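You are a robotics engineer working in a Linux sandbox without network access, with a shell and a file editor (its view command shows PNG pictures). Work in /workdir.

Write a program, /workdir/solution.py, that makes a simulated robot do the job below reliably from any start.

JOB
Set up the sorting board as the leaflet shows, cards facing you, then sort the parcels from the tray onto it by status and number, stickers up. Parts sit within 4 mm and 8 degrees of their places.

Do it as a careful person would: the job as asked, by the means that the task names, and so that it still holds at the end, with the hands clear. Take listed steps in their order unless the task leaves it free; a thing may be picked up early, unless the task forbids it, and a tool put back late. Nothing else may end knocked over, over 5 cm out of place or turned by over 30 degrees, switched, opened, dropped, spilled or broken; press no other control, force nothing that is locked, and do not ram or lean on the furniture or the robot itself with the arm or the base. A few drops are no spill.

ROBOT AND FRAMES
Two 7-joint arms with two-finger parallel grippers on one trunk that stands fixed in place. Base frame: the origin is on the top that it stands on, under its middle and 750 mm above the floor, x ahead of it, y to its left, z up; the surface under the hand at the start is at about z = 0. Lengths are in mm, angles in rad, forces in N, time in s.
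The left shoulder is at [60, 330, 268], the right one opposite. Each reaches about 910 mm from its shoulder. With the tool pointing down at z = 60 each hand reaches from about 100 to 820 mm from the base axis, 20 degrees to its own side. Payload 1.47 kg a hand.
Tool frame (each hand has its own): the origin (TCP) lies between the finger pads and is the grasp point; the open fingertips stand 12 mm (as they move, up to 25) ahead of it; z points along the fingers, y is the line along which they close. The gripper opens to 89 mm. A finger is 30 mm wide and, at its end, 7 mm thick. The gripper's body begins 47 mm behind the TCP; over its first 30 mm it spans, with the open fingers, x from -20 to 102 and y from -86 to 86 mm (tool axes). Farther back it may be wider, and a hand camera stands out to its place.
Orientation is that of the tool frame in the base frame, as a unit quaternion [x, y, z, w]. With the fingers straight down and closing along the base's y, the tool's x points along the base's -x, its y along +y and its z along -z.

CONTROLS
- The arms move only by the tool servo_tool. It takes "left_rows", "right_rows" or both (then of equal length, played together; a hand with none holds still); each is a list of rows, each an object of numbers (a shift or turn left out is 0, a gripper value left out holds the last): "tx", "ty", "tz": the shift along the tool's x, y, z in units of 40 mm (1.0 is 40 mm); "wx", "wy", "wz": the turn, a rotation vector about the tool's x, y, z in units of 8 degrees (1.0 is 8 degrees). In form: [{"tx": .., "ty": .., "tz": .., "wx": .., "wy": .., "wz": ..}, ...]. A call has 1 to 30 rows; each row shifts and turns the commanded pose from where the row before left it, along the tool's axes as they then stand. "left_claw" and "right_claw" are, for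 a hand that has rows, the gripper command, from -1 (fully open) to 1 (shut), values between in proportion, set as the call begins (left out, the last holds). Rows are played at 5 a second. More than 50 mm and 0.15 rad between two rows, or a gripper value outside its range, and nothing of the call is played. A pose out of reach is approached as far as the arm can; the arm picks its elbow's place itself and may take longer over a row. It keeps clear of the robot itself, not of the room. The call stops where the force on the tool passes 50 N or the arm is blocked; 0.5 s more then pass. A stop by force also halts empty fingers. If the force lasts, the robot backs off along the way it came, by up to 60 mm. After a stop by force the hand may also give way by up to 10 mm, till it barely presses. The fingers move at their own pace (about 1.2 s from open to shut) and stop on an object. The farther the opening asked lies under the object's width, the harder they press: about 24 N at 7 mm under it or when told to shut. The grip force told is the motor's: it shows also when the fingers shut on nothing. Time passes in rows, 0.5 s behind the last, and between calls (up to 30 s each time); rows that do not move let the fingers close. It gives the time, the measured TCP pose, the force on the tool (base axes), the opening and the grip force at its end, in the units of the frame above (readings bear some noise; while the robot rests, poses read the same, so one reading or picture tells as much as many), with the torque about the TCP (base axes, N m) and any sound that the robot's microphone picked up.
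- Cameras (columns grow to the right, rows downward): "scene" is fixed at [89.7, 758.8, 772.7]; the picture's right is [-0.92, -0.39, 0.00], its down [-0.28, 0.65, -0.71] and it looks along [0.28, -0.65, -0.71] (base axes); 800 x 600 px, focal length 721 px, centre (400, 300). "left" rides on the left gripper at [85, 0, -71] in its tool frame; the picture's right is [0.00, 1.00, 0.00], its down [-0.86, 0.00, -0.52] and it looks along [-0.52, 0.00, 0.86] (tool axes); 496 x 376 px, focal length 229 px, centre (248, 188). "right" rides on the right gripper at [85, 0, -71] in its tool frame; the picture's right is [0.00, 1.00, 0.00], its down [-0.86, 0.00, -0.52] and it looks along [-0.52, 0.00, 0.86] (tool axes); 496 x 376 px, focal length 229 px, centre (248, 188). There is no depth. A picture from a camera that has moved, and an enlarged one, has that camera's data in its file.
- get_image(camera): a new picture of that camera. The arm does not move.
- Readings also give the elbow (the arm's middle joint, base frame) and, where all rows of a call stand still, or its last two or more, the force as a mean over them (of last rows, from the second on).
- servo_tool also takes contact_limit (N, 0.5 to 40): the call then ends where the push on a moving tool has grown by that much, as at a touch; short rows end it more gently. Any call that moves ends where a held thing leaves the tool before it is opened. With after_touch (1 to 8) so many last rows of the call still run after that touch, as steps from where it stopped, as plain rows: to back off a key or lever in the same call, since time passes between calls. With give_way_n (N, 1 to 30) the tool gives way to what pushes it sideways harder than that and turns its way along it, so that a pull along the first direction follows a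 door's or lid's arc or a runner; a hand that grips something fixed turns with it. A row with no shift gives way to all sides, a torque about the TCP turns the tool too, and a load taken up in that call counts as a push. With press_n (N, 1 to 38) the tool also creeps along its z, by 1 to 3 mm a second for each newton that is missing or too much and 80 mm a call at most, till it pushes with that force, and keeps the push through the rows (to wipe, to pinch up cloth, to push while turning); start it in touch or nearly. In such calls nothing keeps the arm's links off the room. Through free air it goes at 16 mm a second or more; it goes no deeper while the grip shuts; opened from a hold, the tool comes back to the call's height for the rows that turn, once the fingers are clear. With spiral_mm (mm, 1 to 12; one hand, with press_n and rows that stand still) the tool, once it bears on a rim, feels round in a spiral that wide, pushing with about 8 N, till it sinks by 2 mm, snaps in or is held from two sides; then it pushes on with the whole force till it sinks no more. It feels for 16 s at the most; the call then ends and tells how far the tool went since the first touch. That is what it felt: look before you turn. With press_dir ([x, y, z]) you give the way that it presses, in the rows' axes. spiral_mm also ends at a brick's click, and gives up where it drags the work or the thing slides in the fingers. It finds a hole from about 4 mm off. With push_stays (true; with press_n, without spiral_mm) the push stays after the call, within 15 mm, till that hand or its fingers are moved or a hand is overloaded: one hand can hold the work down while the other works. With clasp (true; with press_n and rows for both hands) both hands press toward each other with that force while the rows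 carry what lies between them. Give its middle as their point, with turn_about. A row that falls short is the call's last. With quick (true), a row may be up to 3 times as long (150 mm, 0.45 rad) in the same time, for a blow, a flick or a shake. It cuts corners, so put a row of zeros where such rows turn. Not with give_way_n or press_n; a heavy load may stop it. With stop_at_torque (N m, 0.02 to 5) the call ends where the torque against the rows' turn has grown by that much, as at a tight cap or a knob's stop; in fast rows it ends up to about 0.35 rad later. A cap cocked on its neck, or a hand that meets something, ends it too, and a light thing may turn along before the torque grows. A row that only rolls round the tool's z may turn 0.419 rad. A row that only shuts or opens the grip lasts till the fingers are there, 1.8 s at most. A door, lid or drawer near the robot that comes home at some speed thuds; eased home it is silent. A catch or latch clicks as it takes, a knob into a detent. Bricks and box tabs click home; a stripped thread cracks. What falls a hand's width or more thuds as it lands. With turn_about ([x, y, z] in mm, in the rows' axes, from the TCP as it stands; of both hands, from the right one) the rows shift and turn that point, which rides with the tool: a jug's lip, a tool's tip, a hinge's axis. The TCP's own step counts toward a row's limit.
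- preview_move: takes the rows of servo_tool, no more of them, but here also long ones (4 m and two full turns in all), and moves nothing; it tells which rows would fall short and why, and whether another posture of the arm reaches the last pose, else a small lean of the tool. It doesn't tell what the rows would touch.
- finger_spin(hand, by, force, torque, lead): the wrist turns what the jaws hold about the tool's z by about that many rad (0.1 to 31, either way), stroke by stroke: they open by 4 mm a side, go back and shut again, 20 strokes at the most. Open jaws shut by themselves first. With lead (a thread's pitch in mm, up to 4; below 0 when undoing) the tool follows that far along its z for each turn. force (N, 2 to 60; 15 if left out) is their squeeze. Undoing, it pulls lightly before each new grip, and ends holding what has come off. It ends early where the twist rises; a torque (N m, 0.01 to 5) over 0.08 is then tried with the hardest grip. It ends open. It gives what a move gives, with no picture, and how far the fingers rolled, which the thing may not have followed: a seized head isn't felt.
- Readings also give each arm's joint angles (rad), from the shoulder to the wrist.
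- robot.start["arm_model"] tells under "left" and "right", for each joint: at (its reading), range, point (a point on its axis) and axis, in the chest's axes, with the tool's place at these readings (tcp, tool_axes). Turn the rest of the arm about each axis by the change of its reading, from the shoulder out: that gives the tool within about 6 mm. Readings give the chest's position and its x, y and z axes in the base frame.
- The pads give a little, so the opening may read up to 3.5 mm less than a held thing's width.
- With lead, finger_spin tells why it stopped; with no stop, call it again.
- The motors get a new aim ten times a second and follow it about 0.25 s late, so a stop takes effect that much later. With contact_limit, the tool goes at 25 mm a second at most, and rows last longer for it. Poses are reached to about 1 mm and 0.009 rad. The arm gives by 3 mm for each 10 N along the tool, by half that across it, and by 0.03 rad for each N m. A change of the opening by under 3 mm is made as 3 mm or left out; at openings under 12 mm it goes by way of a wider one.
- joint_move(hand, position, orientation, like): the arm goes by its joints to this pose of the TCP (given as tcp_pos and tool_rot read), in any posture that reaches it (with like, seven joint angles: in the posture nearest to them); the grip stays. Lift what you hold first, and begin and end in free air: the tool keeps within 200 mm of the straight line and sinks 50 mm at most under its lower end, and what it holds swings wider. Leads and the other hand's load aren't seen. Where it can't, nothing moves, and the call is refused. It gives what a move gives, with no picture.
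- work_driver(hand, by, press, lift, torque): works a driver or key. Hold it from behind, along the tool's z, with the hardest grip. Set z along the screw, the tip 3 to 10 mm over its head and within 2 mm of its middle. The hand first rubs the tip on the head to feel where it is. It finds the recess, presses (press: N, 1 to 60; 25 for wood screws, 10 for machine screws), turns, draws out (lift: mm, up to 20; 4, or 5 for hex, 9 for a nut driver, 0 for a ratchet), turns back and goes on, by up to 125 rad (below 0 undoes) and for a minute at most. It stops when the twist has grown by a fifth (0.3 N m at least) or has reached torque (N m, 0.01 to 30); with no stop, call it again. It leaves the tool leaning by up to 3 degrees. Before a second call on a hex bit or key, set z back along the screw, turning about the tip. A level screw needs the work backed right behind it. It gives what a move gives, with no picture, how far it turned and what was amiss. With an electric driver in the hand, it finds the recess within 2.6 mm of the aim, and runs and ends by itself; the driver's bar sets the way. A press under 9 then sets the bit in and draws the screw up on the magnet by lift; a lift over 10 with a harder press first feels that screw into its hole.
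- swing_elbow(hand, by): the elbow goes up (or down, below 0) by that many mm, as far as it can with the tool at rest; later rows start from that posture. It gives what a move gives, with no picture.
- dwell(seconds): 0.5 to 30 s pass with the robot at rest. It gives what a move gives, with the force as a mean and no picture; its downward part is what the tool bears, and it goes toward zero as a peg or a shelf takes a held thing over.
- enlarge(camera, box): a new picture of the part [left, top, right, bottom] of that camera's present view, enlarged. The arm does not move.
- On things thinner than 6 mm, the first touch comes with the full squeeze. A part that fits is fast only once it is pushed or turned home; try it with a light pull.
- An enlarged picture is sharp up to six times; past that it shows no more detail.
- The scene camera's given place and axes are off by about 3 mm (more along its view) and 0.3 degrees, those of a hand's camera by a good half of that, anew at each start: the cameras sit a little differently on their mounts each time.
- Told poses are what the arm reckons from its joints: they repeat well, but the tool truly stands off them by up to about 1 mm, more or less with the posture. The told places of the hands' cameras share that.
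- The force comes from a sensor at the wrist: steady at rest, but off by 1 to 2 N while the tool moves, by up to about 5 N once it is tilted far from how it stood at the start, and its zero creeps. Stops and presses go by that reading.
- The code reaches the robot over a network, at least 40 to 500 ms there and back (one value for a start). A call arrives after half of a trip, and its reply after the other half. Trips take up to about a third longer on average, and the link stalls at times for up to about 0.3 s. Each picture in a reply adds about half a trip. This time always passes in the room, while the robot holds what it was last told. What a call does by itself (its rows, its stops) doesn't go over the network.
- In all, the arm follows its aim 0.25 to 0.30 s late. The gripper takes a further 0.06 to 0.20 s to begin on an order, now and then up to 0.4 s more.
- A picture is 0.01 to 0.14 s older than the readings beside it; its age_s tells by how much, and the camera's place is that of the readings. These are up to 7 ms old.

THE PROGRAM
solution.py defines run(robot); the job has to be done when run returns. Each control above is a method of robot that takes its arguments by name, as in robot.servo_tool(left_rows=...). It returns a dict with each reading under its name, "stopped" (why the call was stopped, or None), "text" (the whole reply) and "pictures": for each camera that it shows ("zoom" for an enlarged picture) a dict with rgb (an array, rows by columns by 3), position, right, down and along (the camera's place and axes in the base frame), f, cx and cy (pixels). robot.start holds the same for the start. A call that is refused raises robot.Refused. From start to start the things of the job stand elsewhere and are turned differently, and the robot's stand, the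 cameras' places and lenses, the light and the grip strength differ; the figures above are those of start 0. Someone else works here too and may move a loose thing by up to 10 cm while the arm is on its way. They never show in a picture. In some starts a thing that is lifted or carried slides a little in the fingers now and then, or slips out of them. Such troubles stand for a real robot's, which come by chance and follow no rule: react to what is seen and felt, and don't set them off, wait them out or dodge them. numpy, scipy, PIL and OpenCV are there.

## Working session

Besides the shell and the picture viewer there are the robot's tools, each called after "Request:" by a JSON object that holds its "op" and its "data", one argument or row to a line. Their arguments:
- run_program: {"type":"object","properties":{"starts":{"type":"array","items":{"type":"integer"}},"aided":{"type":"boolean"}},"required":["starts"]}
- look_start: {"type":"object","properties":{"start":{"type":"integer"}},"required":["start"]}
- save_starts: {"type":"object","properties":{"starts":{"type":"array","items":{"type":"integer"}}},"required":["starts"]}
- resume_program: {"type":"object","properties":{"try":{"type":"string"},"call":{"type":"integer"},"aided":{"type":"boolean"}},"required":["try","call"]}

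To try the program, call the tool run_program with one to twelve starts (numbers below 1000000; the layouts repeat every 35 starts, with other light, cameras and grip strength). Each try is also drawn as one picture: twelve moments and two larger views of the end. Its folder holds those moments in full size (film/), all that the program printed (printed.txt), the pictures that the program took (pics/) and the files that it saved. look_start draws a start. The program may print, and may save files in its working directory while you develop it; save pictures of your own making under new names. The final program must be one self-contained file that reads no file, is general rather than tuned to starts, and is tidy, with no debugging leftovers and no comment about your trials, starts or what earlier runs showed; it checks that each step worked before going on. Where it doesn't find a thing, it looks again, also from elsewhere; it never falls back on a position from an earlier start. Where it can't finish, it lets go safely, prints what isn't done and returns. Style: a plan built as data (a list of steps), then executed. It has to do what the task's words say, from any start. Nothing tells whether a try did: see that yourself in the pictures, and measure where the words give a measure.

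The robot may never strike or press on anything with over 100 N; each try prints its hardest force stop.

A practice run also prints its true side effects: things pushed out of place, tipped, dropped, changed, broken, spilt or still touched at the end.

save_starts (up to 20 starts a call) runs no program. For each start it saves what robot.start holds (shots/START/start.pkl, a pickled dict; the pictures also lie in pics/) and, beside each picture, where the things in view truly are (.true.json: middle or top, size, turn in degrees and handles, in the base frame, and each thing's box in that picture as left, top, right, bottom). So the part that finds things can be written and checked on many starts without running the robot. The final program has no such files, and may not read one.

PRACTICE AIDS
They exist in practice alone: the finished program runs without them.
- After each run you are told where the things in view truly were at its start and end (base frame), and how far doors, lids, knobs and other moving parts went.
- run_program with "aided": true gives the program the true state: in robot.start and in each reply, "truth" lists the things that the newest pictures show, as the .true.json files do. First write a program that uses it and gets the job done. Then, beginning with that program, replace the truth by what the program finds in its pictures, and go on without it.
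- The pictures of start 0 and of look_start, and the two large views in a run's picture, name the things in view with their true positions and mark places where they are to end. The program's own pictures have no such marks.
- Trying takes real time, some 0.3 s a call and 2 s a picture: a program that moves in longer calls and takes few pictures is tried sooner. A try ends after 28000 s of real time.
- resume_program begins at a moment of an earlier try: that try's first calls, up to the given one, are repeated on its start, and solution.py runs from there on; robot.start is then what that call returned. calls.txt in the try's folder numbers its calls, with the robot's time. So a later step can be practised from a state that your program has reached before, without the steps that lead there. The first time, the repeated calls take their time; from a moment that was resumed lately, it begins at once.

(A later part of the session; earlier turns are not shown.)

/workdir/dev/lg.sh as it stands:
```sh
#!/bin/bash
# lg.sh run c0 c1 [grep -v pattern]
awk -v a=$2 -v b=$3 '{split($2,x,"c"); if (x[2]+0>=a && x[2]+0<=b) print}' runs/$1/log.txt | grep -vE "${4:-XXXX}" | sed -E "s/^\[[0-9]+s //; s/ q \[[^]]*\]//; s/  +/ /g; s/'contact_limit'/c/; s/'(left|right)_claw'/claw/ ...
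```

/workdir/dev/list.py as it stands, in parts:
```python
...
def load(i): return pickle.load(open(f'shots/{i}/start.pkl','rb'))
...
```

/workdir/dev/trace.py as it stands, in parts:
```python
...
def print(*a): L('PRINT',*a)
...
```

View /workdir/dev/ends_054_0.png

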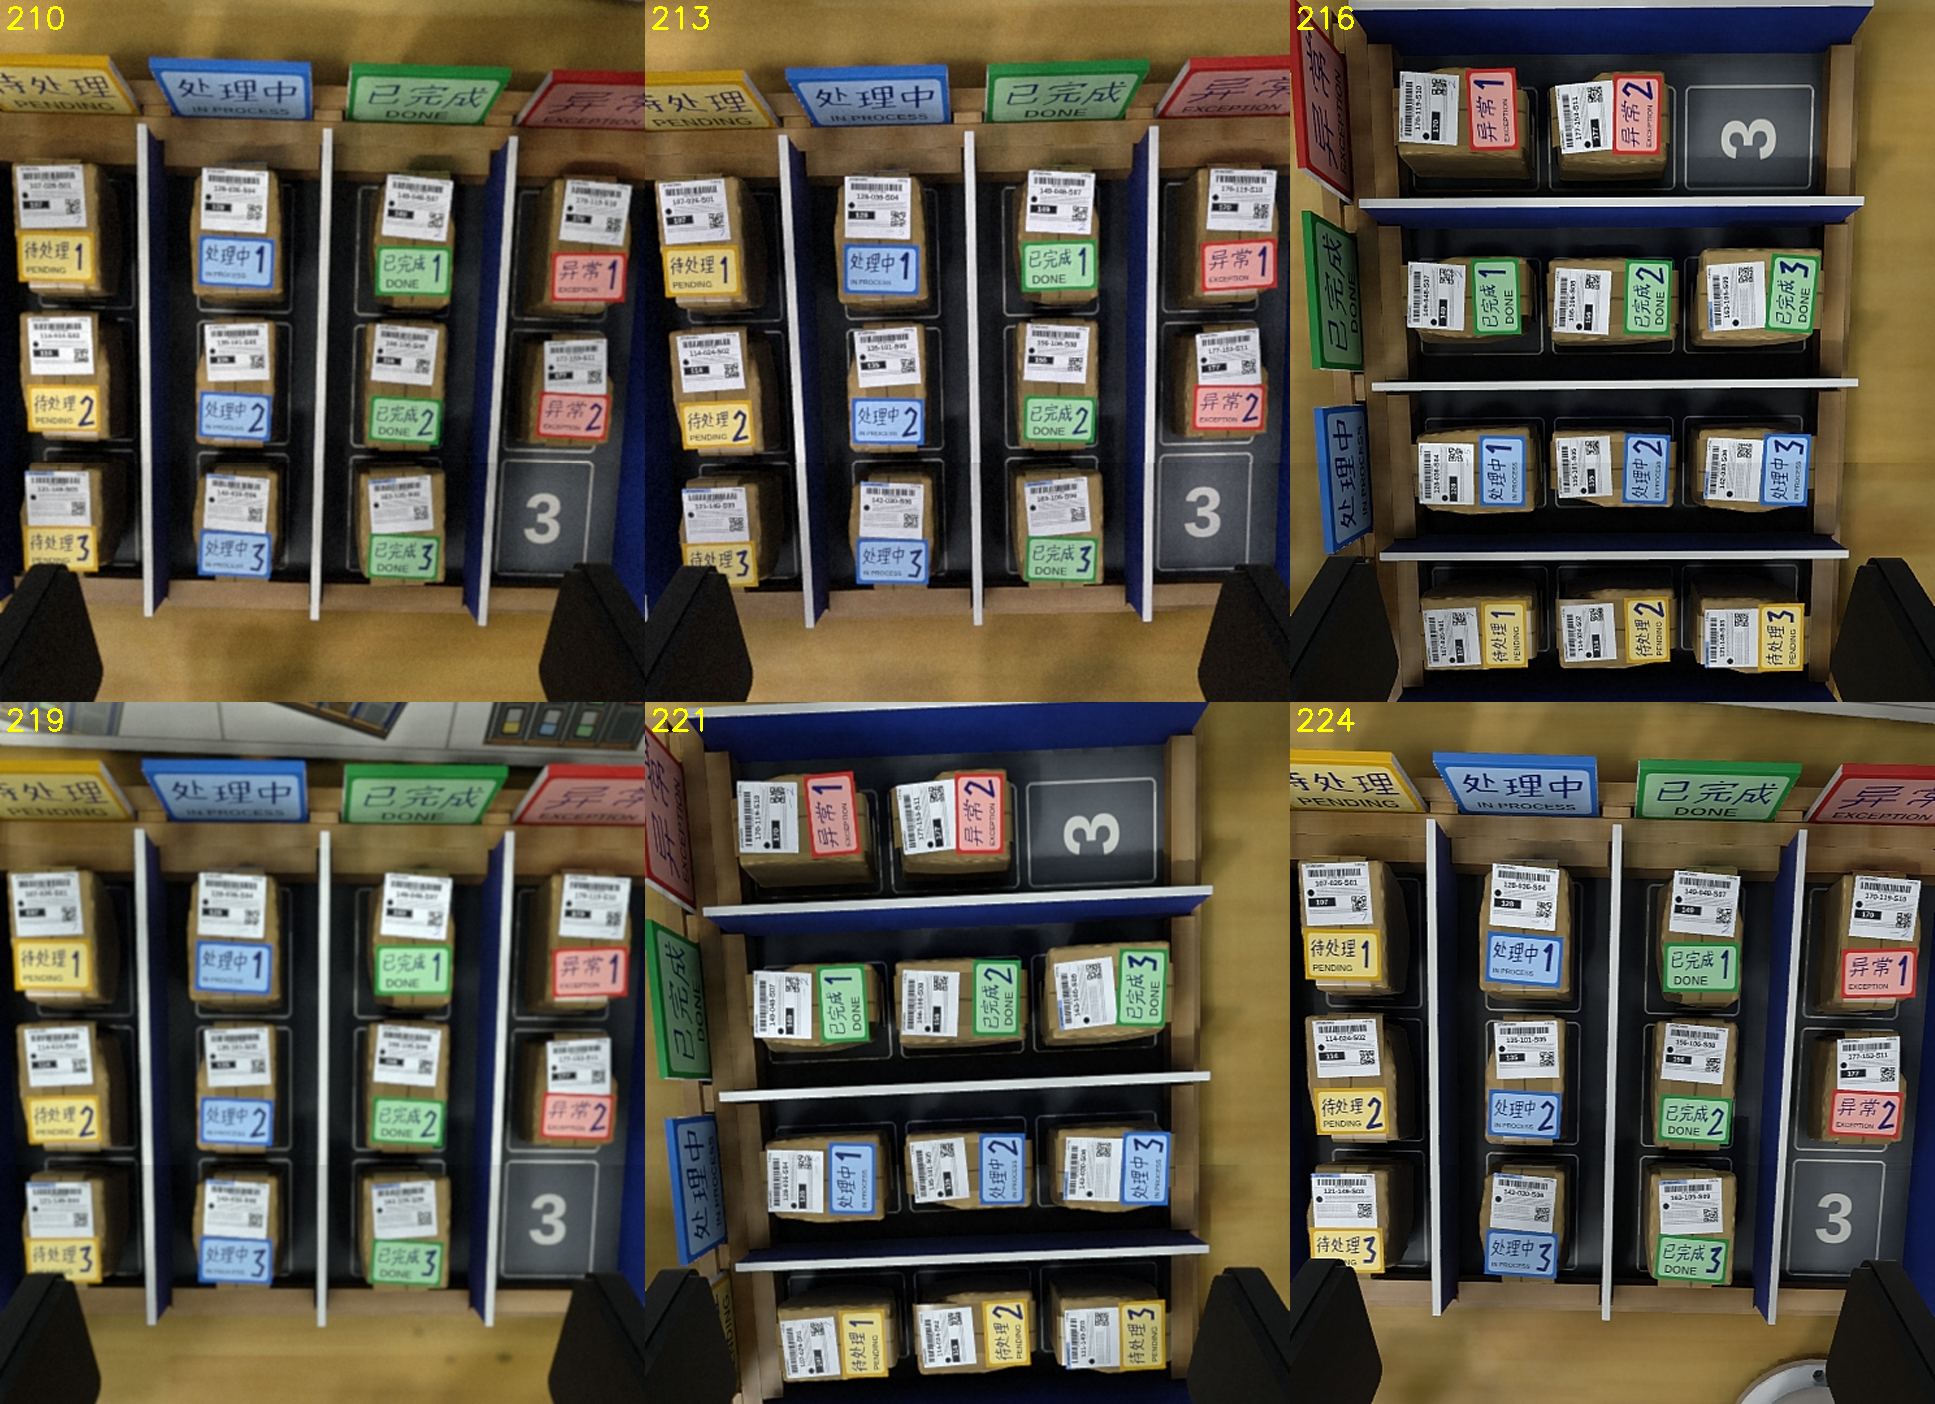

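View /workdir/dev/ends_054_1.png

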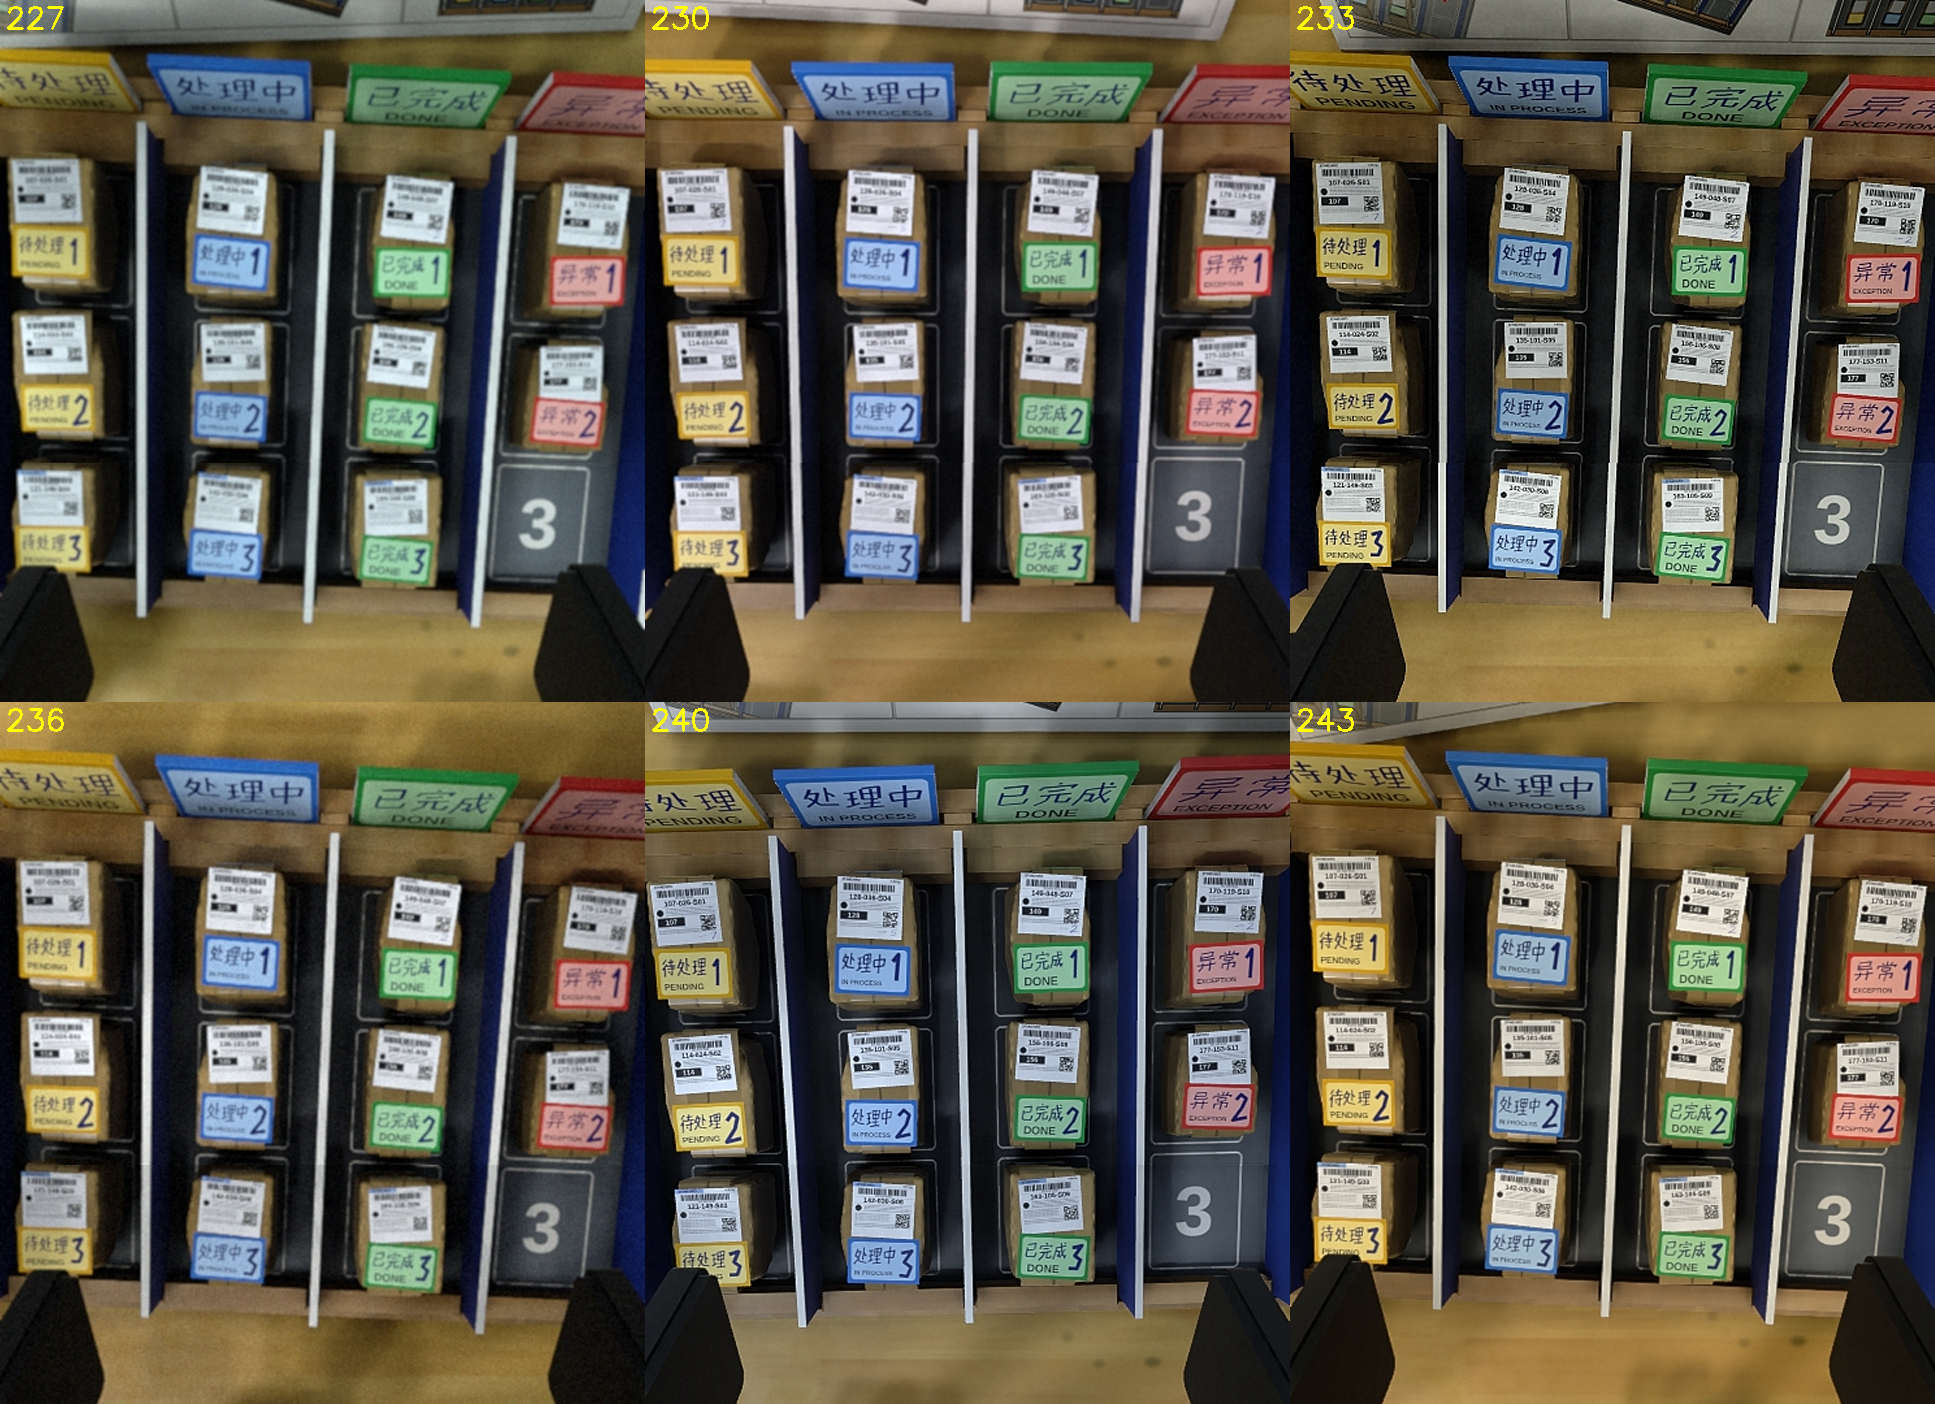

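```bash
cd /workdir; python3 - <<'E'
import glob,json
d='runs/054_start221'
for p in sorted(glob.glob(d+'/pics/*.json'),key=lambda s:int(s.split('/')[-1].split('_')[0])):
    n=int(p.split('/')[-1].split('_')[0])
    if 320<=n<=420:
        j=json.load(open(p)); print(p.split('/')[-1],j['position'],[round(a,2) for a in j['along']],round(j['f']))
E
sed -n 305,372p runs/054_start221/calls.txt | tr '\n' ';'; echo; grep -l "arm was blocked" runs/0[345]*/printed.txt runs/0[345]*/log.txt; grep -h "arm was blocked" runs/0[345]*/log.txt | cut -c1-260 | head -20
```

```text
320_zoom.json [416.9, -433.9, 480.9] [-0.26, 0.0, -0.96] 1368
323_zoom.json [502.6, -450.8, 198.4] [-0.04, 0.52, -0.86] 487
331_right.json [516.5, 98.3, 239.3] [-0.51, -0.02, -0.86] 229
333_zoom.json [513.7, 150.5, 238.8] [-0.51, -0.02, -0.86] 383
343_zoom.json [434.2, 16.4, 400.5] [-0.12, -0.0, -0.99] 459
344_zoom.json [434.3, 16.6, 400.4] [-0.12, -0.0, -0.99] 459
345_zoom.json [434.5, 16.7, 400.3] [-0.12, -0.0, -0.99] 964
348_zoom.json [410.2, 394.0, 480.6] [-0.26, 0.0, -0.97] 459
349_zoom.json [410.2, 394.0, 480.5] [-0.26, 0.0, -0.97] 459
350_zoom.json [410.1, 394.2, 480.5] [-0.26, 0.0, -0.97] 1210
353_zoom.json [564.2, 290.0, 136.8] [-0.76, 0.02, -0.65] 487
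361_left.json [131.2, 108.9, 180.7] [0.03, -0.76, -0.65] 229
363_zoom.json [128.0, 162.3, 181.4] [0.03, -0.76, -0.65] 412
369_zoom.json [564.3, 288.1, 179.5] [-0.76, 0.02, -0.65] 412
378_zoom.json [131.2, 60.3, 400.2] [-0.12, -0.0, -0.99] 459
379_zoom.json [131.4, 60.3, 400.2] [-0.12, -0.0, -0.99] 459
380_zoom.json [131.9, 60.2, 400.2] [-0.13, 0.0, -0.99] 1326
382_zoom.json [461.0, 291.5, 480.4] [-0.26, -0.0, -0.96] 459
383_zoom.json [461.0, 291.4, 480.3] [-0.26, -0.0, -0.96] 459
384_zoom.json [460.7, 290.9, 480.3] [-0.26, -0.0, -0.96] 1338
386_zoom.json [370.2, 292.7, 478.9] [-0.26, -0.0, -0.96] 1197
389_zoom.json [563.7, 288.8, 137.3] [-0.76, 0.02, -0.65] 524
397_left.json [129.9, 107.6, 180.9] [0.03, -0.76, -0.65] 229
399_zoom.json [127.4, 162.2, 182.5] [0.03, -0.75, -0.66] 410
408_zoom.json [132.2, 60.7, 400.4] [-0.13, 0.0, -0.99] 459
409_zoom.json [132.2, 60.7, 400.4] [-0.13, 0.0, -0.99] 459
410_zoom.json [132.3, 60.9, 400.3] [-0.13, 0.0, -0.99] 1322
412_zoom.json [410.3, 395.3, 480.5] [-0.26, 0.0, -0.97] 459
413_zoom.json [410.3, 395.3, 480.4] [-0.26, 0.0, -0.97] 459
414_zoom.json [410.4, 395.0, 480.2] [-0.26, 0.0, -0.96] 1368
418_zoom.json [160.9, 439.8, 163.3] [0.51, 0.05, -0.86] 563
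305 433.2 s enlarge;306 435.3 s joint_move;307 436.8 s joint_move;308 436.9 s enlarge;309 437.0 s enlarge;310 437.5 s enlarge;311 440.0 s servo_tool;312 441.0 s servo_tool;313 441.0 s enlarge;314 442.3 s servo_tool;315 443.3 s servo_tool;316 445.6 s servo_tool;317 447.6 s servo_tool;318 449.3 s servo_tool;319 454.7 s servo_tool;320 454.8 s get_image;321 457.0 s servo_tool;322 457.0 s enlarge;323 458.6 s servo_tool;324 462.2 s servo_tool;325 463.5 s servo_tool;326 465.1 s servo_tool;327 470.3 s servo_tool;328 470.3 s enlarge;329 474.5 s servo_tool;330 478.4 s servo_tool;331 479.9 s servo_tool;332 481.5 s servo_tool;333 482.9 s servo_tool;334 483.9 s servo_tool;335 486.8 s joint_move;336 486.8 s enlarge;337 486.9 s enlarge;338 487.3 s enlarge;339 490.0 s joint_move;340 490.1 s enlarge;341 490.1 s enlarge;342 490.7 s enlarge;343 492.4 s servo_tool;344 492.5 s enlarge;345 495.0 s servo_tool;346 495.9 s servo_tool;347 496.0 s enlarge;348 497.5 s servo_tool;349 498.5 s servo_tool;350 500.9 s servo_tool;351 502.8 s servo_tool;352 504.5 s servo_tool;353 509.9 s servo_tool;354 510.0 s get_image;355 512.0 s servo_tool;356 512.0 s enlarge;357 513.6 s servo_tool;358 517.1 s servo_tool;359 519.4 s servo_tool;360 520.4 s servo_tool;361 521.9 s servo_tool;362 523.3 s servo_tool;363 524.3 s servo_tool;364 526.0 s joint_move;365 526.1 s enlarge;366 526.1 s enlarge;367 526.5 s enlarge;368 529.8 s joint_move;369 529.8 s enlarge;370 529.9 s enlarge;371 530.4 s enlarge;372 536.5 s servo_tool;
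runs/054_start221/printed.txt
runs/053_start14/log.txt
[695s c467 p171]       . s l 29  <329.5 85.1 285.5 -167.4 0.9 41.1> F [ 0.5 -0.5 -0.5] w 88.80 0 q [  1.5  -1.2  -0.9   2.7  -0.7   0.8  -1.8  89.  597.  396. ] the left forearm leant on something, up to 60 N hardest press of base, trunk or arm so far: 51 N st
[764s c502 p182]       . s l 29  <328.7 83.7 287.1 -167.7 1.0 41.5> F [ 0.6  0.2 -0.5] w 88.80 0 q [  1.5  -1.2  -0.9   2.7  -0.7   0.8  -1.8  88.  597.  398. ] the left forearm leant on something, up to 50 N hardest press of base, trunk or arm so far: 51 N st
```

```bash
cd /workdir; python3 - <<'E'
import numpy as np
from scipy.optimize import minimize_scalar
D={
210:((324,-97,-91),[(316,103),(314,4),(312,-96),(308,-197),(307,-296)],[(472,49),(468,-151),(465,-251)],[(400,51),(318,54),(233,56),(398,-48),(314,-45),(230,-46),(395,-149)]),
213:((317,1,-89),[(302,201),(303,101),(304,1),(306,-99),(309,-199)],[(459,155),(461,54),(463,-46),(465,-145)],[(387,153),(303,151),(219,149),(389,53),(306,52),(221,49)]),
216:((310,28,1),[(110,14),(210,15),(310,15),(410,17),(510,17)],[(160,171),(258,172),(358,173),(458,174)],[(160,98),(160,14),(161,-69),(259,98),(260,16),(261,-68)]),
219:((360,0,-90),[(347,201),(347,100),(347,0),(347,-100),(347,-199)],[(506,150),(506,50),(504,-50),(504,-150)],[(433,150),(349,151),(265,150),(432,50),(349,51),(265,51)]),
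221:((285,-5,2),[(86,-26),(186,-21),(286,-17),(386,-14),(486,-10)],[(130,134),(429,146)],[(132,61),(136,-23),(139,-106),(232,66),(236,-20),(238,-105),(331,69),(335,-15)]),
224:((326,-186,-91),[(317,15),(316,-86),(313,-186),(311,-286),(309,-385)],[(472,-139),(469,-240),(467,-339)],[(401,-38),(317,-35),(233,-34),(400,-138),(316,-136),(231,-134),(397,-237)]),
227:((358,59,-92),[(353,259),(348,159),(345,59),(342,-41),(338,-141)],[(507,202),(504,104),(500,4),(497,-97)],[(436,207),(352,210),(268,213),(432,107),(348,110),(264,113)]),
230:((366,-190,-90),[(354,10),(354,-90),(353,-190),(353,-290),(352,-390)],[(512,-41),(510,-141),(511,-240),(509,-341)],[(440,-40),(356,-40),(272,-39),(439,-140),(356,-140),(271,-139)]),
233:((374,1,-92),[(368,200),(364,101),(360,1),(358,-99),(354,-199)],[(524,144),(521,46),(517,-54),(513,-155)],[(452,148),(368,150),(284,153),(448,48),(364,50),(281,53)]),
236:((291,-43,-93),[(286,157),(283,57),(277,-43),(273,-143),(269,-243)],[(442,100),(438,0),(433,-100),(429,-200)],[(370,103),(286,107),(202,111),(366,3),(282,7),(197,12)]),
240:((364,-94,-88),[(346,106),(349,6),(352,-94),(355,-195),(358,-294)],[(505,61),(508,-39),(510,-140),(514,-241)],[(432,58),(349,56),(265,53),(436,-42),(352,-44),(268,-46)]),
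243:((353,2,-92),[(348,202),(345,103),(341,2),(336,-97),(334,-197)],[(505,147),(500,47),(496,-53),(492,-154)],[(432,149),(348,152),(265,156),(428,49),(344,52),(260,56)]),
}
L=(150,50,-50,-150)
G=[np.array([(-12.5,y) for y in (200,100,0,-100,-200)]),np.array([(144.5,y) for y in L]),np.array([(x,y) for x in (72,-12,-96) for y in L])]
for s,(b,*groups) in D.items():
    def errs(a):
        r=np.radians(a+90); R=np.array([[np.cos(r),np.sin(r)],[-np.sin(r),np.cos(r)]])
        return [np.linalg.norm(((np.array(g)-b[:2])@R.T)[:,None]-t[None],axis=2).min(1) for g,t in zip(groups,G)]
    a=minimize_scalar(lambda a:sum((e**2).sum() for e in errs(a)),bounds=(b[2]-.5,b[2]+.5),method='bounded').x
    print(s,[round(float(e.max()),1) for e in errs(a)])
E
```

```text
210 [1.0, 0.9, 2.2]
213 [1.2, 1.5, 2.3]
216 [0.5, 1.4, 1.5]
219 [1.5, 1.4, 1.3]
221 [0.8, 0.8, 2.3]
224 [1.2, 0.9, 1.0]
227 [1.3, 1.8, 0.9]
230 [1.1, 1.4, 1.6]
233 [1.6, 1.6, 1.9]
236 [1.8, 0.8, 1.0]
240 [1.1, 1.8, 1.5]
243 [1.7, 1.8, 1.8]
```

```bash
cd /workdir; grep -c "leant on" runs/0[2345]*/log.txt | grep -v ":0"; W=200 dev/lg.sh 053_start14 433 480 'XXXX' | cut -c1-200; grep -h "leant on" runs/053_start14/log.txt | head -1
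```

```text
runs/031_start117/log.txt:2
runs/032_start117/log.txt:1
runs/053_start14/log.txt:2
c433 p159] . s r 1 {claw: -1} <281.6 -523.7 135 0.1 0.2 0.1> F [-0.5 0.4 -0.2] w 88.80 0
c433 p159] PRINT green card: it had fallen over
c433 p159] >> put green card
c434 p159] . s r 2 <281.6 -523.3 220 0.1 0 0> F [-0.9 0.4 -0.3] w 88.80 0
c435 p159] . j r 0 <289.8 -236.3 301.7 -0.3 -24 0.2> F [-0.9 -0.2 0.2] w 88.80 0
c437 p161] bfit <325.9 -186.4 0 -1.3 0 0> -> <326 -186.3 -0.1 -1.3 0 0> [53 36 54 54] [57 40 91 94]
c438 p162] fit <469.1 -239.6 84.3 88.7 0 0> -> (<469.1 -239.6 84.3 88.7 0 0>, ([0 0 0 0]))
c438 p162] inspect green card False board <326 -186.3 0 -1.3 0 0> sticker <0 2.5 -28 0 0 -90>
c439 p162] . j r 0 <347.3 -524.3 389.4 0 -16 0> F [-0.8 -0.1 0.2] w 88.80 0
c442 p165] bfit <282.1 -524.4 25 90 0 0> -> <279.4 -524.2 16.1 89.9 0.1 0> [11 11 13 13] [11 11 13 13]
c442 p165] find green card -> (fallen green card, <279.4 -524.2 16.1 89.9 0.1 0>)
c442 p165] >> stand_up fallen green card <279.4 -524.2 16.1 89.9 0.1 0>
c443 p165] . j r 0 <216.5 -523.6 389.4 0 -16.1 0> F [-0.8 -0.1 0.1] w 88.80 0
c445 p167] choose_grip fallen green card <279.4 -524.2 16.1 89.9 0.1 0> -> (0.91, right, <-24 0 8.8 180 0 0>, 180)
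c445 p167] choose_grip fallen green card <279.4 -524.2 16.1 179.9 0 0.1> -> (0.83, right, <0 0 4.9 180 0 0>, 180)
c446 p167] . s r 15 <278.9 -548.2 135 -89.8 -0.2 0> F [-0.8 0.5 0. ] w 88.80 0
c447 p167] . s r 3 <279.9 -548 84.8 -90.4 -0.2 0> F [-0.8 0.3 0. ] w 88.80 0
c448 p168] bfit <279.4 -524.2 16.1 89.9 0.1 0> -> <278.4 -524.8 13 89.9 -0.6 -0.1> [11 11 13 13] [11 11 13 13]
c449 p168] . s r 1 {claw: -0.78} <279.8 -548 84.8 -90.4 -0.2 0> F [-0.8 0.3 0.1] w 78.90 0
c450 p168] . s r 2 <278.1 -549.2 76.4 -89.8 0.4 0.1> F [-0.8 0.3 0. ] w 78.90 0
c451 p168] . s r 23 {c: 6} <279.1 -549.3 24.1 -89.8 0.7 0.1> F [-1.6 1.1 3.1] w 78.90 0 stopped in row 23 TOUCH
c452 p168] . s r 2 <278.8 -549.2 26.5 -89.9 0.7 -0.1> F [-1. 0.1 -0.1] w 78.90 0
c453 p168] . s r 1 {claw: -0.51} <279.1 -549.1 27.1 -89.8 0.6 0> F [-0.4 0.2 0.8] w 69.30 6
c453 p168] TRUTH lane card 279 -523 10 -90 90 80 5 70
c453 p168] pick fallen green card <279.4 -524.2 16.1 89.9 0.1 0> <-24 0 8.8 180 0 0> -> <278.4 -524.8 13 89.9 -0.6 -0.1>
c453 p168] >> hand_over fallen green card
c454 p168] . s r 10 <278.4 -549.4 219.6 -89.8 0.6 0> F [-0.8 0.5 -0.2] w 69.30 6
c454 p168] TRUTH lane card 279 -523 203 -90 90 80 5 70
c455 p168] . s r 30 <316.6 -125.8 229.9 123.1 0.2 -35.6> F [-0.4 -0.4 0.3] w 69.30 6
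c455 p168] TRUTH lane card 339 -141 214 125 54 80 5 70
c456 p168] . s r 9 <326.9 -12.6 232.4 179.8 0.4 -45> F [-0.4 0.3 0.6] w 69.30 6
c456 p168] TRUTH lane card 351 3 217 -175 45 80 5 70
c457 p169] in_hand fallen green card <-24.2 -0.7 -14.4 179.8 0.1 -0.1> -> <-24.2 0 -14.4 180 0 0>
c458 p169] . s l 10 <374.4 60.8 281.3 0.2 0.2 -45> F [ 0.8 -0.1 -0.6] w 88.80 0
c459 p170] fit <350 24.7 244.7 0 0 -45> -> (<349.5 27.6 241.9 4.9 4.9 -44.8>, ([ 0 0 18 15]))
c460 p170] . s l 1 {claw: -1} <374.6 60.9 281.4 0.2 0.2 -45> F [ 0.7 -0.1 -0.6] w 88.80 0
c461 p170] . s l 5 <374.4 118.1 337.9 0.3 0.2 -45> F [ 0.8 -0.3 -0.7] w 88.80 0
c462 p170] . s l 1 {claw: -1} <374.5 118.1 338 0.2 0.2 -45> F [ 1. -0.4 -0.6] w 88.80 0
c463 p170] . j l 0 <350.1 373.6 360.4 -0.1 -0.3 -0.2> F [-0.9 0.6 -0.3] w 88.80 0
c464 p170] . s r 30 <370.3 -12 232.6 16.4 0.6 37> F [-0.4 0.7 0.1] w 69.30 6
c464 p170] TRUTH lane card 342 -6 216 13 127 80 5 70
c465 p170] . s r 4 <374.5 -11.9 232.1 0.4 0.2 45.2> F [-0.6 0.2 0.6] w 69.30 6
c465 p170] TRUTH lane card 349 3 217 -4 135 80 5 70
c466 p171] in_hand fallen green card <-24.2 0 -14.4 180 0 0> -> <-24.2 0 -14.4 180 0 0>
c467 p171] . s l 29 <329.5 85.1 285.5 -167.4 0.9 41.1> F [ 0.5 -0.5 -0.5] w 88.80 0 the left forearm leant on something, up to 60 N hardest press of base, trunk or arm so far: 51 N stops so far: 1 sto
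c467 p171] TRUTH lane card 349 4 217 -4 135 80 5 70
c468 p171] . s l 1 {claw: -1} <329.4 85.2 285.4 -167.4 0.9 41.1> F [ 0.8 -0.5 -0.5] w 88.80 0 hardest press of base, trunk or arm so far: 51 N stops so far: 1
c469 p171] . s l 6 <317.1 136.5 346.2 -167.4 0.9 41.1> F [ 0.6 -0.5 -0.8] w 88.80 0 hardest press of base, trunk or arm so far: 51 N stops so far: 1
c470 p171] . s l 1 {claw: -1} <317.2 136.4 346 -167.4 0.9 41.1> F [ 1.2 -0.4 -0.7] w 88.80 0 hardest press of base, trunk or arm so far: 51 N stops so far: 1
c471 p171] . j l 0 <350.7 372.8 359.7 0 0.2 -0.2> F [-1.2 0.2 -0.5] w 88.80 0 hardest press of base, trunk or arm so far: 51 N stops so far: 1
c471 p171] >> put_back fallen green card <281 -524 13 180 0 0>
c472 p171] . s r 29 <305.3 -524.8 124.5 0.3 0.1 -0.1> F [-0.9 0.3 -0.3] w 69.30 6 hardest press of base, trunk or arm so far: 51 N stops so far: 1
c472 p171] TRUTH lane card 280 -525 103 0 90 80 5 70
c473 p172] TRUTH lane card 280 -524 103 0 90 80 5 70
c473 p172] in_hand fallen green card <-24.2 0 -14.4 180 0 0> -> <-24.2 0 -14.4 180 0 0>
c474 p172] . s r 16 {c: 6} <305.4 -522.7 51.3 -0.2 0.1 -0.1> F [-0.8 0.2 -0.1] w 69.30 6 hardest press of base, trunk or arm so far: 51 N stops so far: 1
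c474 p172] TRUTH lane card 280 -522 30 0 90 80 5 70
c475 p172] . s r 22 {c: 4} <305.7 -524.3 31.1 -0.2 -0.1 0.6> F [-1.5 0.5 3.6] w 67.50 3 hardest press of base, trunk or arm so far: 51 N stops so far: 1 stopped in row 16 TOUCH
c475 p172] TRUTH lane card 281 -523 11 0 89 80 5 70
c475 p172] lower <305.1 -524 27.4 0 0 0> 23 -> 3.74
c476 p172] . s r 1 {claw: -0.74} <305.9 -524.3 30.1 -0.2 -0.1 0.6> F [-0.7 0.3 -0.2] w 77.70 0 hardest press of base, trunk or arm so far: 51 N stops so far: 1
c476 p172] TRUTH lane card 281 -522 10 0 90 80 5 70
c477 p172] . s r 6 <305 -523.5 135.8 -0.1 -0.3 0.5> F [-0.7 0.1 -0.1] w 77.70 0 hardest press of base, trunk or arm so far: 51 N stops so far: 1
c478 p172] . s r 1 {claw: -1} <304.9 -523.5 135.5 -0.2 -0.3 0.5> F [-0.7 0.3 -0.2] w 88.80 0 hardest press of base, trunk or arm so far: 51 N stops so far: 1
c478 p172] PRINT green card: it had fallen over
c478 p172] >> put green card
c479 p172] . s r 2 <305.6 -522.8 220.1 -0.1 -0.5 0.2> F [-0.8 0.3 -0.3] w 88.80 0 hardest press of base, trunk or arm so far: 51 N stops so far: 1
c480 p172] . j r 0 <289.5 -236.5 301.3 0.2 -24 -0.1> F [-0.8 -0.4 0. ] w 88.80 0 hardest press of base, trunk or arm so far: 51 N stops so far: 1
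[695s c467 p171]       . s l 29  <329.5 85.1 285.5 -167.4 0.9 41.1> F [ 0.5 -0.5 -0.5] w 88.80 0 q [  1.5  -1.2  -0.9   2.7  -0.7   0.8  -1.8  89.  597.  396. ] the left forearm leant on something, up to 60 N hardest press of base, trunk or arm so far: 51 N stops so far: 1 stopped in row 27 (left hand): the arm was blocked (forearm on something outside); the commanded pose is now the measured one
```

```bash
cd /workdir; for f in $(grep -l ">> hand_over" runs/0[345]*/log.txt); do echo "== $f"; grep -A22 ">> hand_over" $f | grep -E "\. s [lr] (1[0-9]|2[0-9]|30) " | head -4 | sed -E 's/ F \[[^]]*\]//; s/  +/ /g' | cut -c1-150; done | head -90
```

```text
== runs/036_start117/log.txt
[248s c55 p22] . s r 10 <374.0 -239.7 167.3 0.4 -0.5 17.5> w 42.00 0 q [ 0.8 -0.6 -0.7 2.7 -0.1 0.9 0.2 -3. -447. 534. ] stopped in row 8 (right hand)
[274s c75 p31] . s r 24 {'contact_limit': 6} <375.0 -232.3 30.1 1.8 -1.4 13.8> w 53.50 0 q [ 1.5 -0.1 -1.2 2.8 0.5 0.3 -0.3 109. -340. 562. ]
[278s c77 p31] . s r 10 <373.8 -233.1 218.1 1.7 -1.4 13.5> w 44.80 5 q [ 0.8 -0.7 -0.6 2.6 -0.2 1. 0.4 -14. -457. 527. ]
[281s c78 p31] . s r 13 <404.4 -12.3 235.0 -0.0 0.3 45.0> w 44.80 5 q [ 1.6 -0.4 -1. 2.5 0.6 0.5 0.1 106. -422. 547. ]
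== runs/037_start115/log.txt
[193s c46 p21] . s l 10 <279.3 -214.5 220.5 -172.2 -4.8 -0.3> w 44.80 5 q [ 0.7 0.5 0.6 1.5 -0.2 1.3 -1.7 179. 195. 505. ]
[197s c47 p21] . s l 13 <296.3 12.8 231.8 -179.4 0.2 45.0> w 44.80 5 q [ 1.1 -0.6 -0.3 2.8 0.9 0.5 -3. 14. 441. 540. ]
[200s c49 p22] . s r 12 <404.5 -52.0 271.1 -0.1 0.1 44.7> w 88.80 0 q [ 0. -0.3 0.3 2.4 1. 1. -0.2 10. -314. 561. ]
[214s c55 p23] . s l 30 <393.7 13.3 233.0 -16.2 0.0 -37.0> w 44.80 5 q [ -0. -0.1 0.5 2.3 0.8 1. -0.3 64. 304. 565. ]
== runs/038_start127/log.txt
[201s c134 p46] . s l 29 <296.2 53.6 271.8 -179.9 -0.0 45.0> w 89.00 0 q [ 1.3 -0.9 -0.7 2.8 0.1 0.6 -2.5 30. 537. 479. ]
[221s c144 p47] . s l 29 <347.5 -27.8 171.0 -57.9 -0.3 14.6> w 0.00 22 q [ -0.1 0.1 1.2 2.2 -0.4 1. 0.2 108. 288. 559. ] heard: thud stopped in row 19
[254s c167 p56] . s l 10 <353.7 -20.5 220.2 -74.2 0.6 -0.5> w 44.50 6 q [ 1.2 -0. -0.3 2.1 -0. 1.1 -0.4 91. 296. 562. ]
[258s c168 p56] . s l 19 <296.3 16.8 236.3 179.9 -0.3 45.0> w 44.50 6 q [ 1.7 -0.9 -1. 2.8 -0.4 0.4 -2.1 123. 546. 463. ]
== runs/038_start128/log.txt
[201s c131 p45] . s r 10 <394.5 -180.1 217.8 1.9 3.2 -0.1> w 44.40 7 q [ 0.8 -0.3 -0.4 2.4 -0.1 1.1 0.5 42. -374. 562. ]
[204s c132 p45] . s r 10 <405.0 -13.9 234.0 -0.2 -0.3 45.0> w 44.40 6 q [ 1.1 -0.3 -0.6 2.4 0.9 0.7 -0.1 73. -372. 562. ]
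[211s c134 p46] . s l 29 <295.6 52.5 271.2 179.6 0.0 44.6> w 88.80 0 q [ 1.3 -0.9 -0.6 2.8 0.1 0.6 -2.5 31. 536. 481. ]
[233s c144 p47] . s l 29 <417.6 47.2 141.8 -2.1 -0.2 -0.1> w 4.40 26 q [ -0.1 0.1 0.8 2.2 -0.1 0.8 0.7 127. 301. 557. ]
== runs/038_start129/log.txt
[132s c86 p29] . s r 10 <339.8 -339.7 218.9 7.7 3.4 1.3> w 44.40 6 q [ -0.1 -0.6 0.1 2.6 0. 1.2 -0.2 -64. -312. 538. ]
[136s c87 p29] . s r 18 <404.9 -12.7 232.3 -0.2 -0.4 44.6> w 44.40 6 q [ 0.3 -0.2 0.2 2.4 1.1 0.8 -0.2 47. -323. 565. ]
[143s c89 p30] . s l 29 <297.6 53.0 271.3 -179.9 -0.0 44.7> w 88.80 0 q [ 1.4 -1. -0.8 2.8 -0.1 0.6 -2.4 55. 556. 462. ]
[473s c324 p107] . s r 15 <404.4 -12.6 232.0 0.1 0.3 44.7> w 44.40 6 q [ 0.7 -0.2 -0.2 2.4 1. 0.8 -0.2 60. -344. 565. ]
== runs/038_start132/log.txt
[164s c85 p29] . s r 28 <296.5 -13.0 230.4 180.0 0.1 -45.3> w 44.40 4 q [ 1.7 -0.9 -1.1 2.8 -0.5 0.4 -2.1 129. -544. 463. ]
[168s c87 p30] . s l 12 <401.8 51.4 273.7 -0.2 0.4 -45.2> w 88.80 0 q [ 0. -0.3 0.3 2.4 1. 1. -0.2 8. 315. 561. ]
== runs/045_start2/log.txt
[285s c179 p61] . s r 11 <403.3 -13.3 232.7 0.3 0.0 44.9> w 44.40 8 q [ 1.5 -0.4 -0.9 2.5 0.7 0.6 0. 98. -411. 552. ]
[293s c181 p62] . s l 29 <296.3 53.6 273.1 -179.7 0.0 44.9> w 88.80 0 q [ 1.6 -1.3 -1. 2.8 -0.7 0.7 -1.9 124. 598. 381. ]
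[315s c191 p63] . s l 29 <315.0 -50.9 142.1 -2.6 -0.1 0.2> w 4.80 26 q [ 1.3 0.1 -0.3 2.2 0. 0.9 0.9 96. 265. 556. ]
== runs/045_start8/log.txt
[190s c133 p45] . s r 10 <378.3 -193.0 219.2 15.2 -0.1 0.7> w 44.50 7 q [ 0.7 -0.4 -0.3 2.5 -0.1 1.1 0.2 11. -391. 555. ]
[192s c134 p45] . s r 11 <403.7 -14.4 235.1 0.2 -0.2 45.0> w 44.50 8 q [ 1. -0.2 -0.5 2.4 0.9 0.7 -0.1 68. -366. 563. ]
[199s c136 p46] . s l 29 <294.9 53.0 270.4 179.8 -0.2 44.9> w 88.70 0 q [ 1.7 -1.3 -1. 2.8 -0.7 0.7 -1.9 127. 598. 379. ]
[220s c146 p47] . s l 30 <390.1 -40.3 142.4 2.2 0.0 -0.0> w 4.40 26 q [ 1.3 0.2 -0.5 2.1 0.1 0.9 0.8 112. 234. 545. ]
== runs/047_start11/log.txt
[443s c292 p90] . s r 10 <366.9 -226.0 219.2 20.5 3.0 -8.9> w 69.30 6 q [ 0.5 -0.4 -0.1 2.5 -0.2 1.2 0.2 -6. -374. 555. ]
[446s c293 p90] . s r 12 <374.4 -11.9 233.6 0.2 0.3 45.3> w 69.30 6 q [ 0.9 -0.3 -0.3 2.5 1. 0.7 -0.1 45. -370. 563. ]
[453s c295 p91] . s l 29 <325.0 62.4 282.1 -179.7 0.0 45.1> w 88.90 0 q [ 1.7 -1.3 -1. 2.7 -0.7 0.8 -2. 131. 597. 380. ]
[467s c301 p92] . s r 30 <329.9 -12.0 231.2 163.8 0.3 -36.8> w 69.30 6 q [ 1.4 -0.6 -0.6 2.8 -0.1 0.3 -2. 67. -465. 533. ]
== runs/047_start15/log.txt
[645s c402 p152] . s r 10 <550.6 -377.6 213.8 -88.5 0.2 -21.8> w 69.30 6 q [ -0.2 0.4 0.1 1.5 -0.1 1.6 1.5 224. -353. 515. ]
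[652s c403 p152] . s r 30 <359.0 -64.3 229.5 141.6 0.1 -40.7> w 69.30 7 q [ 1.1 -0.7 -0.5 2.9 -0.5 0.2 -1.5 15. -467. 528. ]
[657s c406 p153] . s l 11 <373.5 61.8 280.0 -0.0 0.1 -44.2> w 88.80 0 q [ 0.9 -0.5 -0.4 2.5 0.7 0.8 0.1 14. 421. 548. ]
[671s c412 p154] . s r 30 <369.2 -13.6 233.1 16.5 0.1 36.4> w 69.30 7 q [ 1.1 -0.2 -0.5 2.4 0.6 0.9 -0.1 73. -364. 563. ]
== runs/047_start19/log.txt
[572s c369 p132] . s r 10 <378.7 -130.8 216.0 86.8 -3.6 0.4> w 69.20 6 q [ 1.1 -0.4 -0.5 2.4 -0.1 1. -0.8 52. -397. 558. ]
[576s c370 p132] . s r 17 <374.7 -12.6 228.2 0.2 0.3 44.6> w 69.20 7 q [ 1.1 -0.3 -0.5 2.5 0.9 0.6 -0.1 60. -388. 560. ]
[583s c372 p133] . s l 29 <324.2 61.3 280.8 179.8 0.1 44.9> w 88.90 0 q [ 1.7 -1.3 -1. 2.7 -0.7 0.8 -2. 134. 596. 379. ]
[602s c382 p134] . s l 18 <308.5 -65.9 166.8 -93.3 0.6 -0.1> w 4.60 26 q [ 1.8 0.1 -0.8 2.1 0.1 0.9 -0.7 82. 258. 556. ]
== runs/048_start11/log.txt
[441s c302 p99] . s r 10 <364.3 -227.7 216.0 17.1 2.8 -9.7> w 69.30 7 q [ 0.6 -0.4 -0.1 2.5 -0.2 1.2 0.3 -4. -378. 555. ]
[444s c303 p99] . s r 12 <375.8 -10.3 232.0 -0.5 -0.8 46.1> w 69.30 7 q [ 0.9 -0.3 -0.3 2.5 1. 0.6 -0.2 49. -376. 562. ]
[451s c305 p100] . s l 29 <323.8 61.6 279.8 179.8 -0.2 44.8> w 88.90 0 q [ 1.7 -1.3 -1. 2.7 -0.7 0.8 -2. 133. 596. 381. ]
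[464s c311 p101] . s r 30 <328.1 -10.7 231.1 163.6 0.1 -36.4> w 69.30 7 q [ 1.4 -0.6 -0.7 2.7 -0.2 0.3 -2. 72. -469. 531. ]
== runs/053_start10/log.txt
[333s c192 p72] . s l 10 <295.8 -215.0 218.8 -170.4 -4.5 0.4> w 44.80 5 q [ 1.3 0.4 -0.2 1.5 0.2 1.2 -1.9 120. 167. 510. ]
[336s c193 p72] . s l 13 <297.1 13.0 232.9 -180.0 0.1 44.7> w 44.80 5 q [ 1.3 -0.7 -0.5 2.8 0.6 0.4 -2.8 50. 476. 527. ]
[341s c195 p73] . s r 12 <401.5 -53.8 270.9 0.2 0.3 44.7> w 88.30 0 q [ 1. -0.4 -0.5 2.5 0.7 0.8 -0. 42. -400. 557. ]
[354s c201 p74] . s l 30 <394.1 12.6 232.6 -16.5 -0.1 -37.0> w 44.30 5 q [ 0.2 -0.1 0.3 2.3 0.8 1. -0.2 70. 314. 565. ]
== runs/053_start12/log.txt
[388s c239 p80] . s l 29 <296.6 53.8 272.9 179.7 -0.0 44.9> w 89.00 0 q [ 1.6 -1.3 -1. 2.8 -0.7 0.7 -1.9 126. 598. 380. ]
[411s c249 p81] . s l 29 <409.4 -48.2 141.5 -0.8 -0.2 0.3> w 4.80 26 q [ 1.3 0.3 -0.5 2. 0.2 0.9 0.7 119. 218. 537. ]
[415s c251 p82] . s l 12 {'contact_limit': 6} <409.6 -49.5 90.9 -1.4 -0.0 -0.2> w 4.80 26 q [ 1.2 0.4 -0.4 2. 0.2 0.8 0.6 129. 197. 525. ]
== runs/053_start14/log.txt
[662s c454 p168] . s r 10 <278.4 -549.4 219.6 -89.8 0.6 0.0> w 69.30 6 q [ -1.6 -0.7 0.7 2.5 0.5 1.2 0.3 101. -167. 514. ]
[669s c455 p168] . s r 30 <316.6 -125.8 229.9 123.1 0.2 -35.6> w 69.30 6 q [ 0.3 -1.1 0.5 3. 0.6 0.6 -1.9 -168. -385. 452. ]
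[674s c458 p169] . s l 10 <374.4 60.8 281.3 0.2 0.2 -45.0> w 88.80 0 q [ 1.1 -0.6 -0.6 2.6 0.6 0.7 0.1 28. 447. 540. ]
[686s c464 p170] . s r 30 <370.3 -12.0 232.6 16.4 0.6 37.0> w 69.30 6 q [ 0.2 -0.2 0.3 2.3 0.8 1. -0.2 50. -316. 565. ]
== runs/053_start21/log.txt
[516s c314 p104] . s r 21 <402.0 -12.1 232.5 -0.2 0.5 45.5> w 44.40 6 q [ 0. -0.2 0.5 2.4 1.2 0.9 -0.3 39. -308. 564. ]
[524s c316 p105] . s l 29 <296.5 53.7 273.3 -179.7 0.0 45.2> w 88.80 0 q [ 1.6 -1.3 -1. 2.8 -0.7 0.7 -1.9 124. 598. 380. ]
[547s c326 p106] . s l 29 <396.8 0.1 142.0 -1.6 0.3 -0.0> w 4.80 26 q [ 1.2 0.1 -0.4 2.2 0.1 0.9 0.7 111. 259. 553. ]
== runs/053_start27/log.txt
[258s c136 p46] . s l 29 <295.8 51.0 271.2 179.9 -0.3 44.9> w 88.80 0 q [ 1.7 -1.3 -1. 2.8 -0.7 0.7 -1.9 129. 597. 381. ]
[274s c142 p47] . s r 30 <306.4 -11.5 232.7 163.6 0.0 -36.9> w 44.50 6 q [ 1.6 -0.8 -0.8 2.8 -0.6 0.4 -1.6 102. -510. 501. ]
[280s c145 p48] . s l 12 <400.5 52.6 272.4 -0.3 0.1 -44.9> w 88.80 0 q [ 1. -0.4 -0.5 2.5 0.7 0.8 -0. 41. 401. 557. ]
[354s c178 p59] . s r 28 <297.7 -11.9 232.1 179.8 -0.3 -44.9> w 44.50 6 q [ 1.7 -1. -1.1 2.8 -0.7 0.4 -2. 147. -554. 444. ]
== runs/053_start33/log.txt
[279s c204 p71] . s r 13 <403.0 -18.9 235.5 -0.7 0.2 44.9> w 44.40 6 q [ 0.6 -0.2 -0.1 2.4 1. 0.8 -0.2 52. -345. 565. ]
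[286s c206 p72] . s l 29 <296.1 54.1 273.0 -179.8 -0.1 45.0> w 88.70 0 q [ 1.6 -1.3 -1. 2.8 -0.7 0.7 -1.9 124. 599. 379. ]
[306s c216 p73] . s l 29 <390.6 -51.2 142.2 -2.6 0.2 0.3> w 4.80 26 q [ 1.3 0.2 -0.5 2. 0.1 0.9 0.7 113. 224. 541. ]
[404s c291 p99] . s r 17 <404.2 -12.5 232.6 -0.3 -0.0 44.6> w 44.40 6 q [ 0.4 -0.2 0.1 2.4 1.1 0.8 -0.2 50. -330. 566. ]
```

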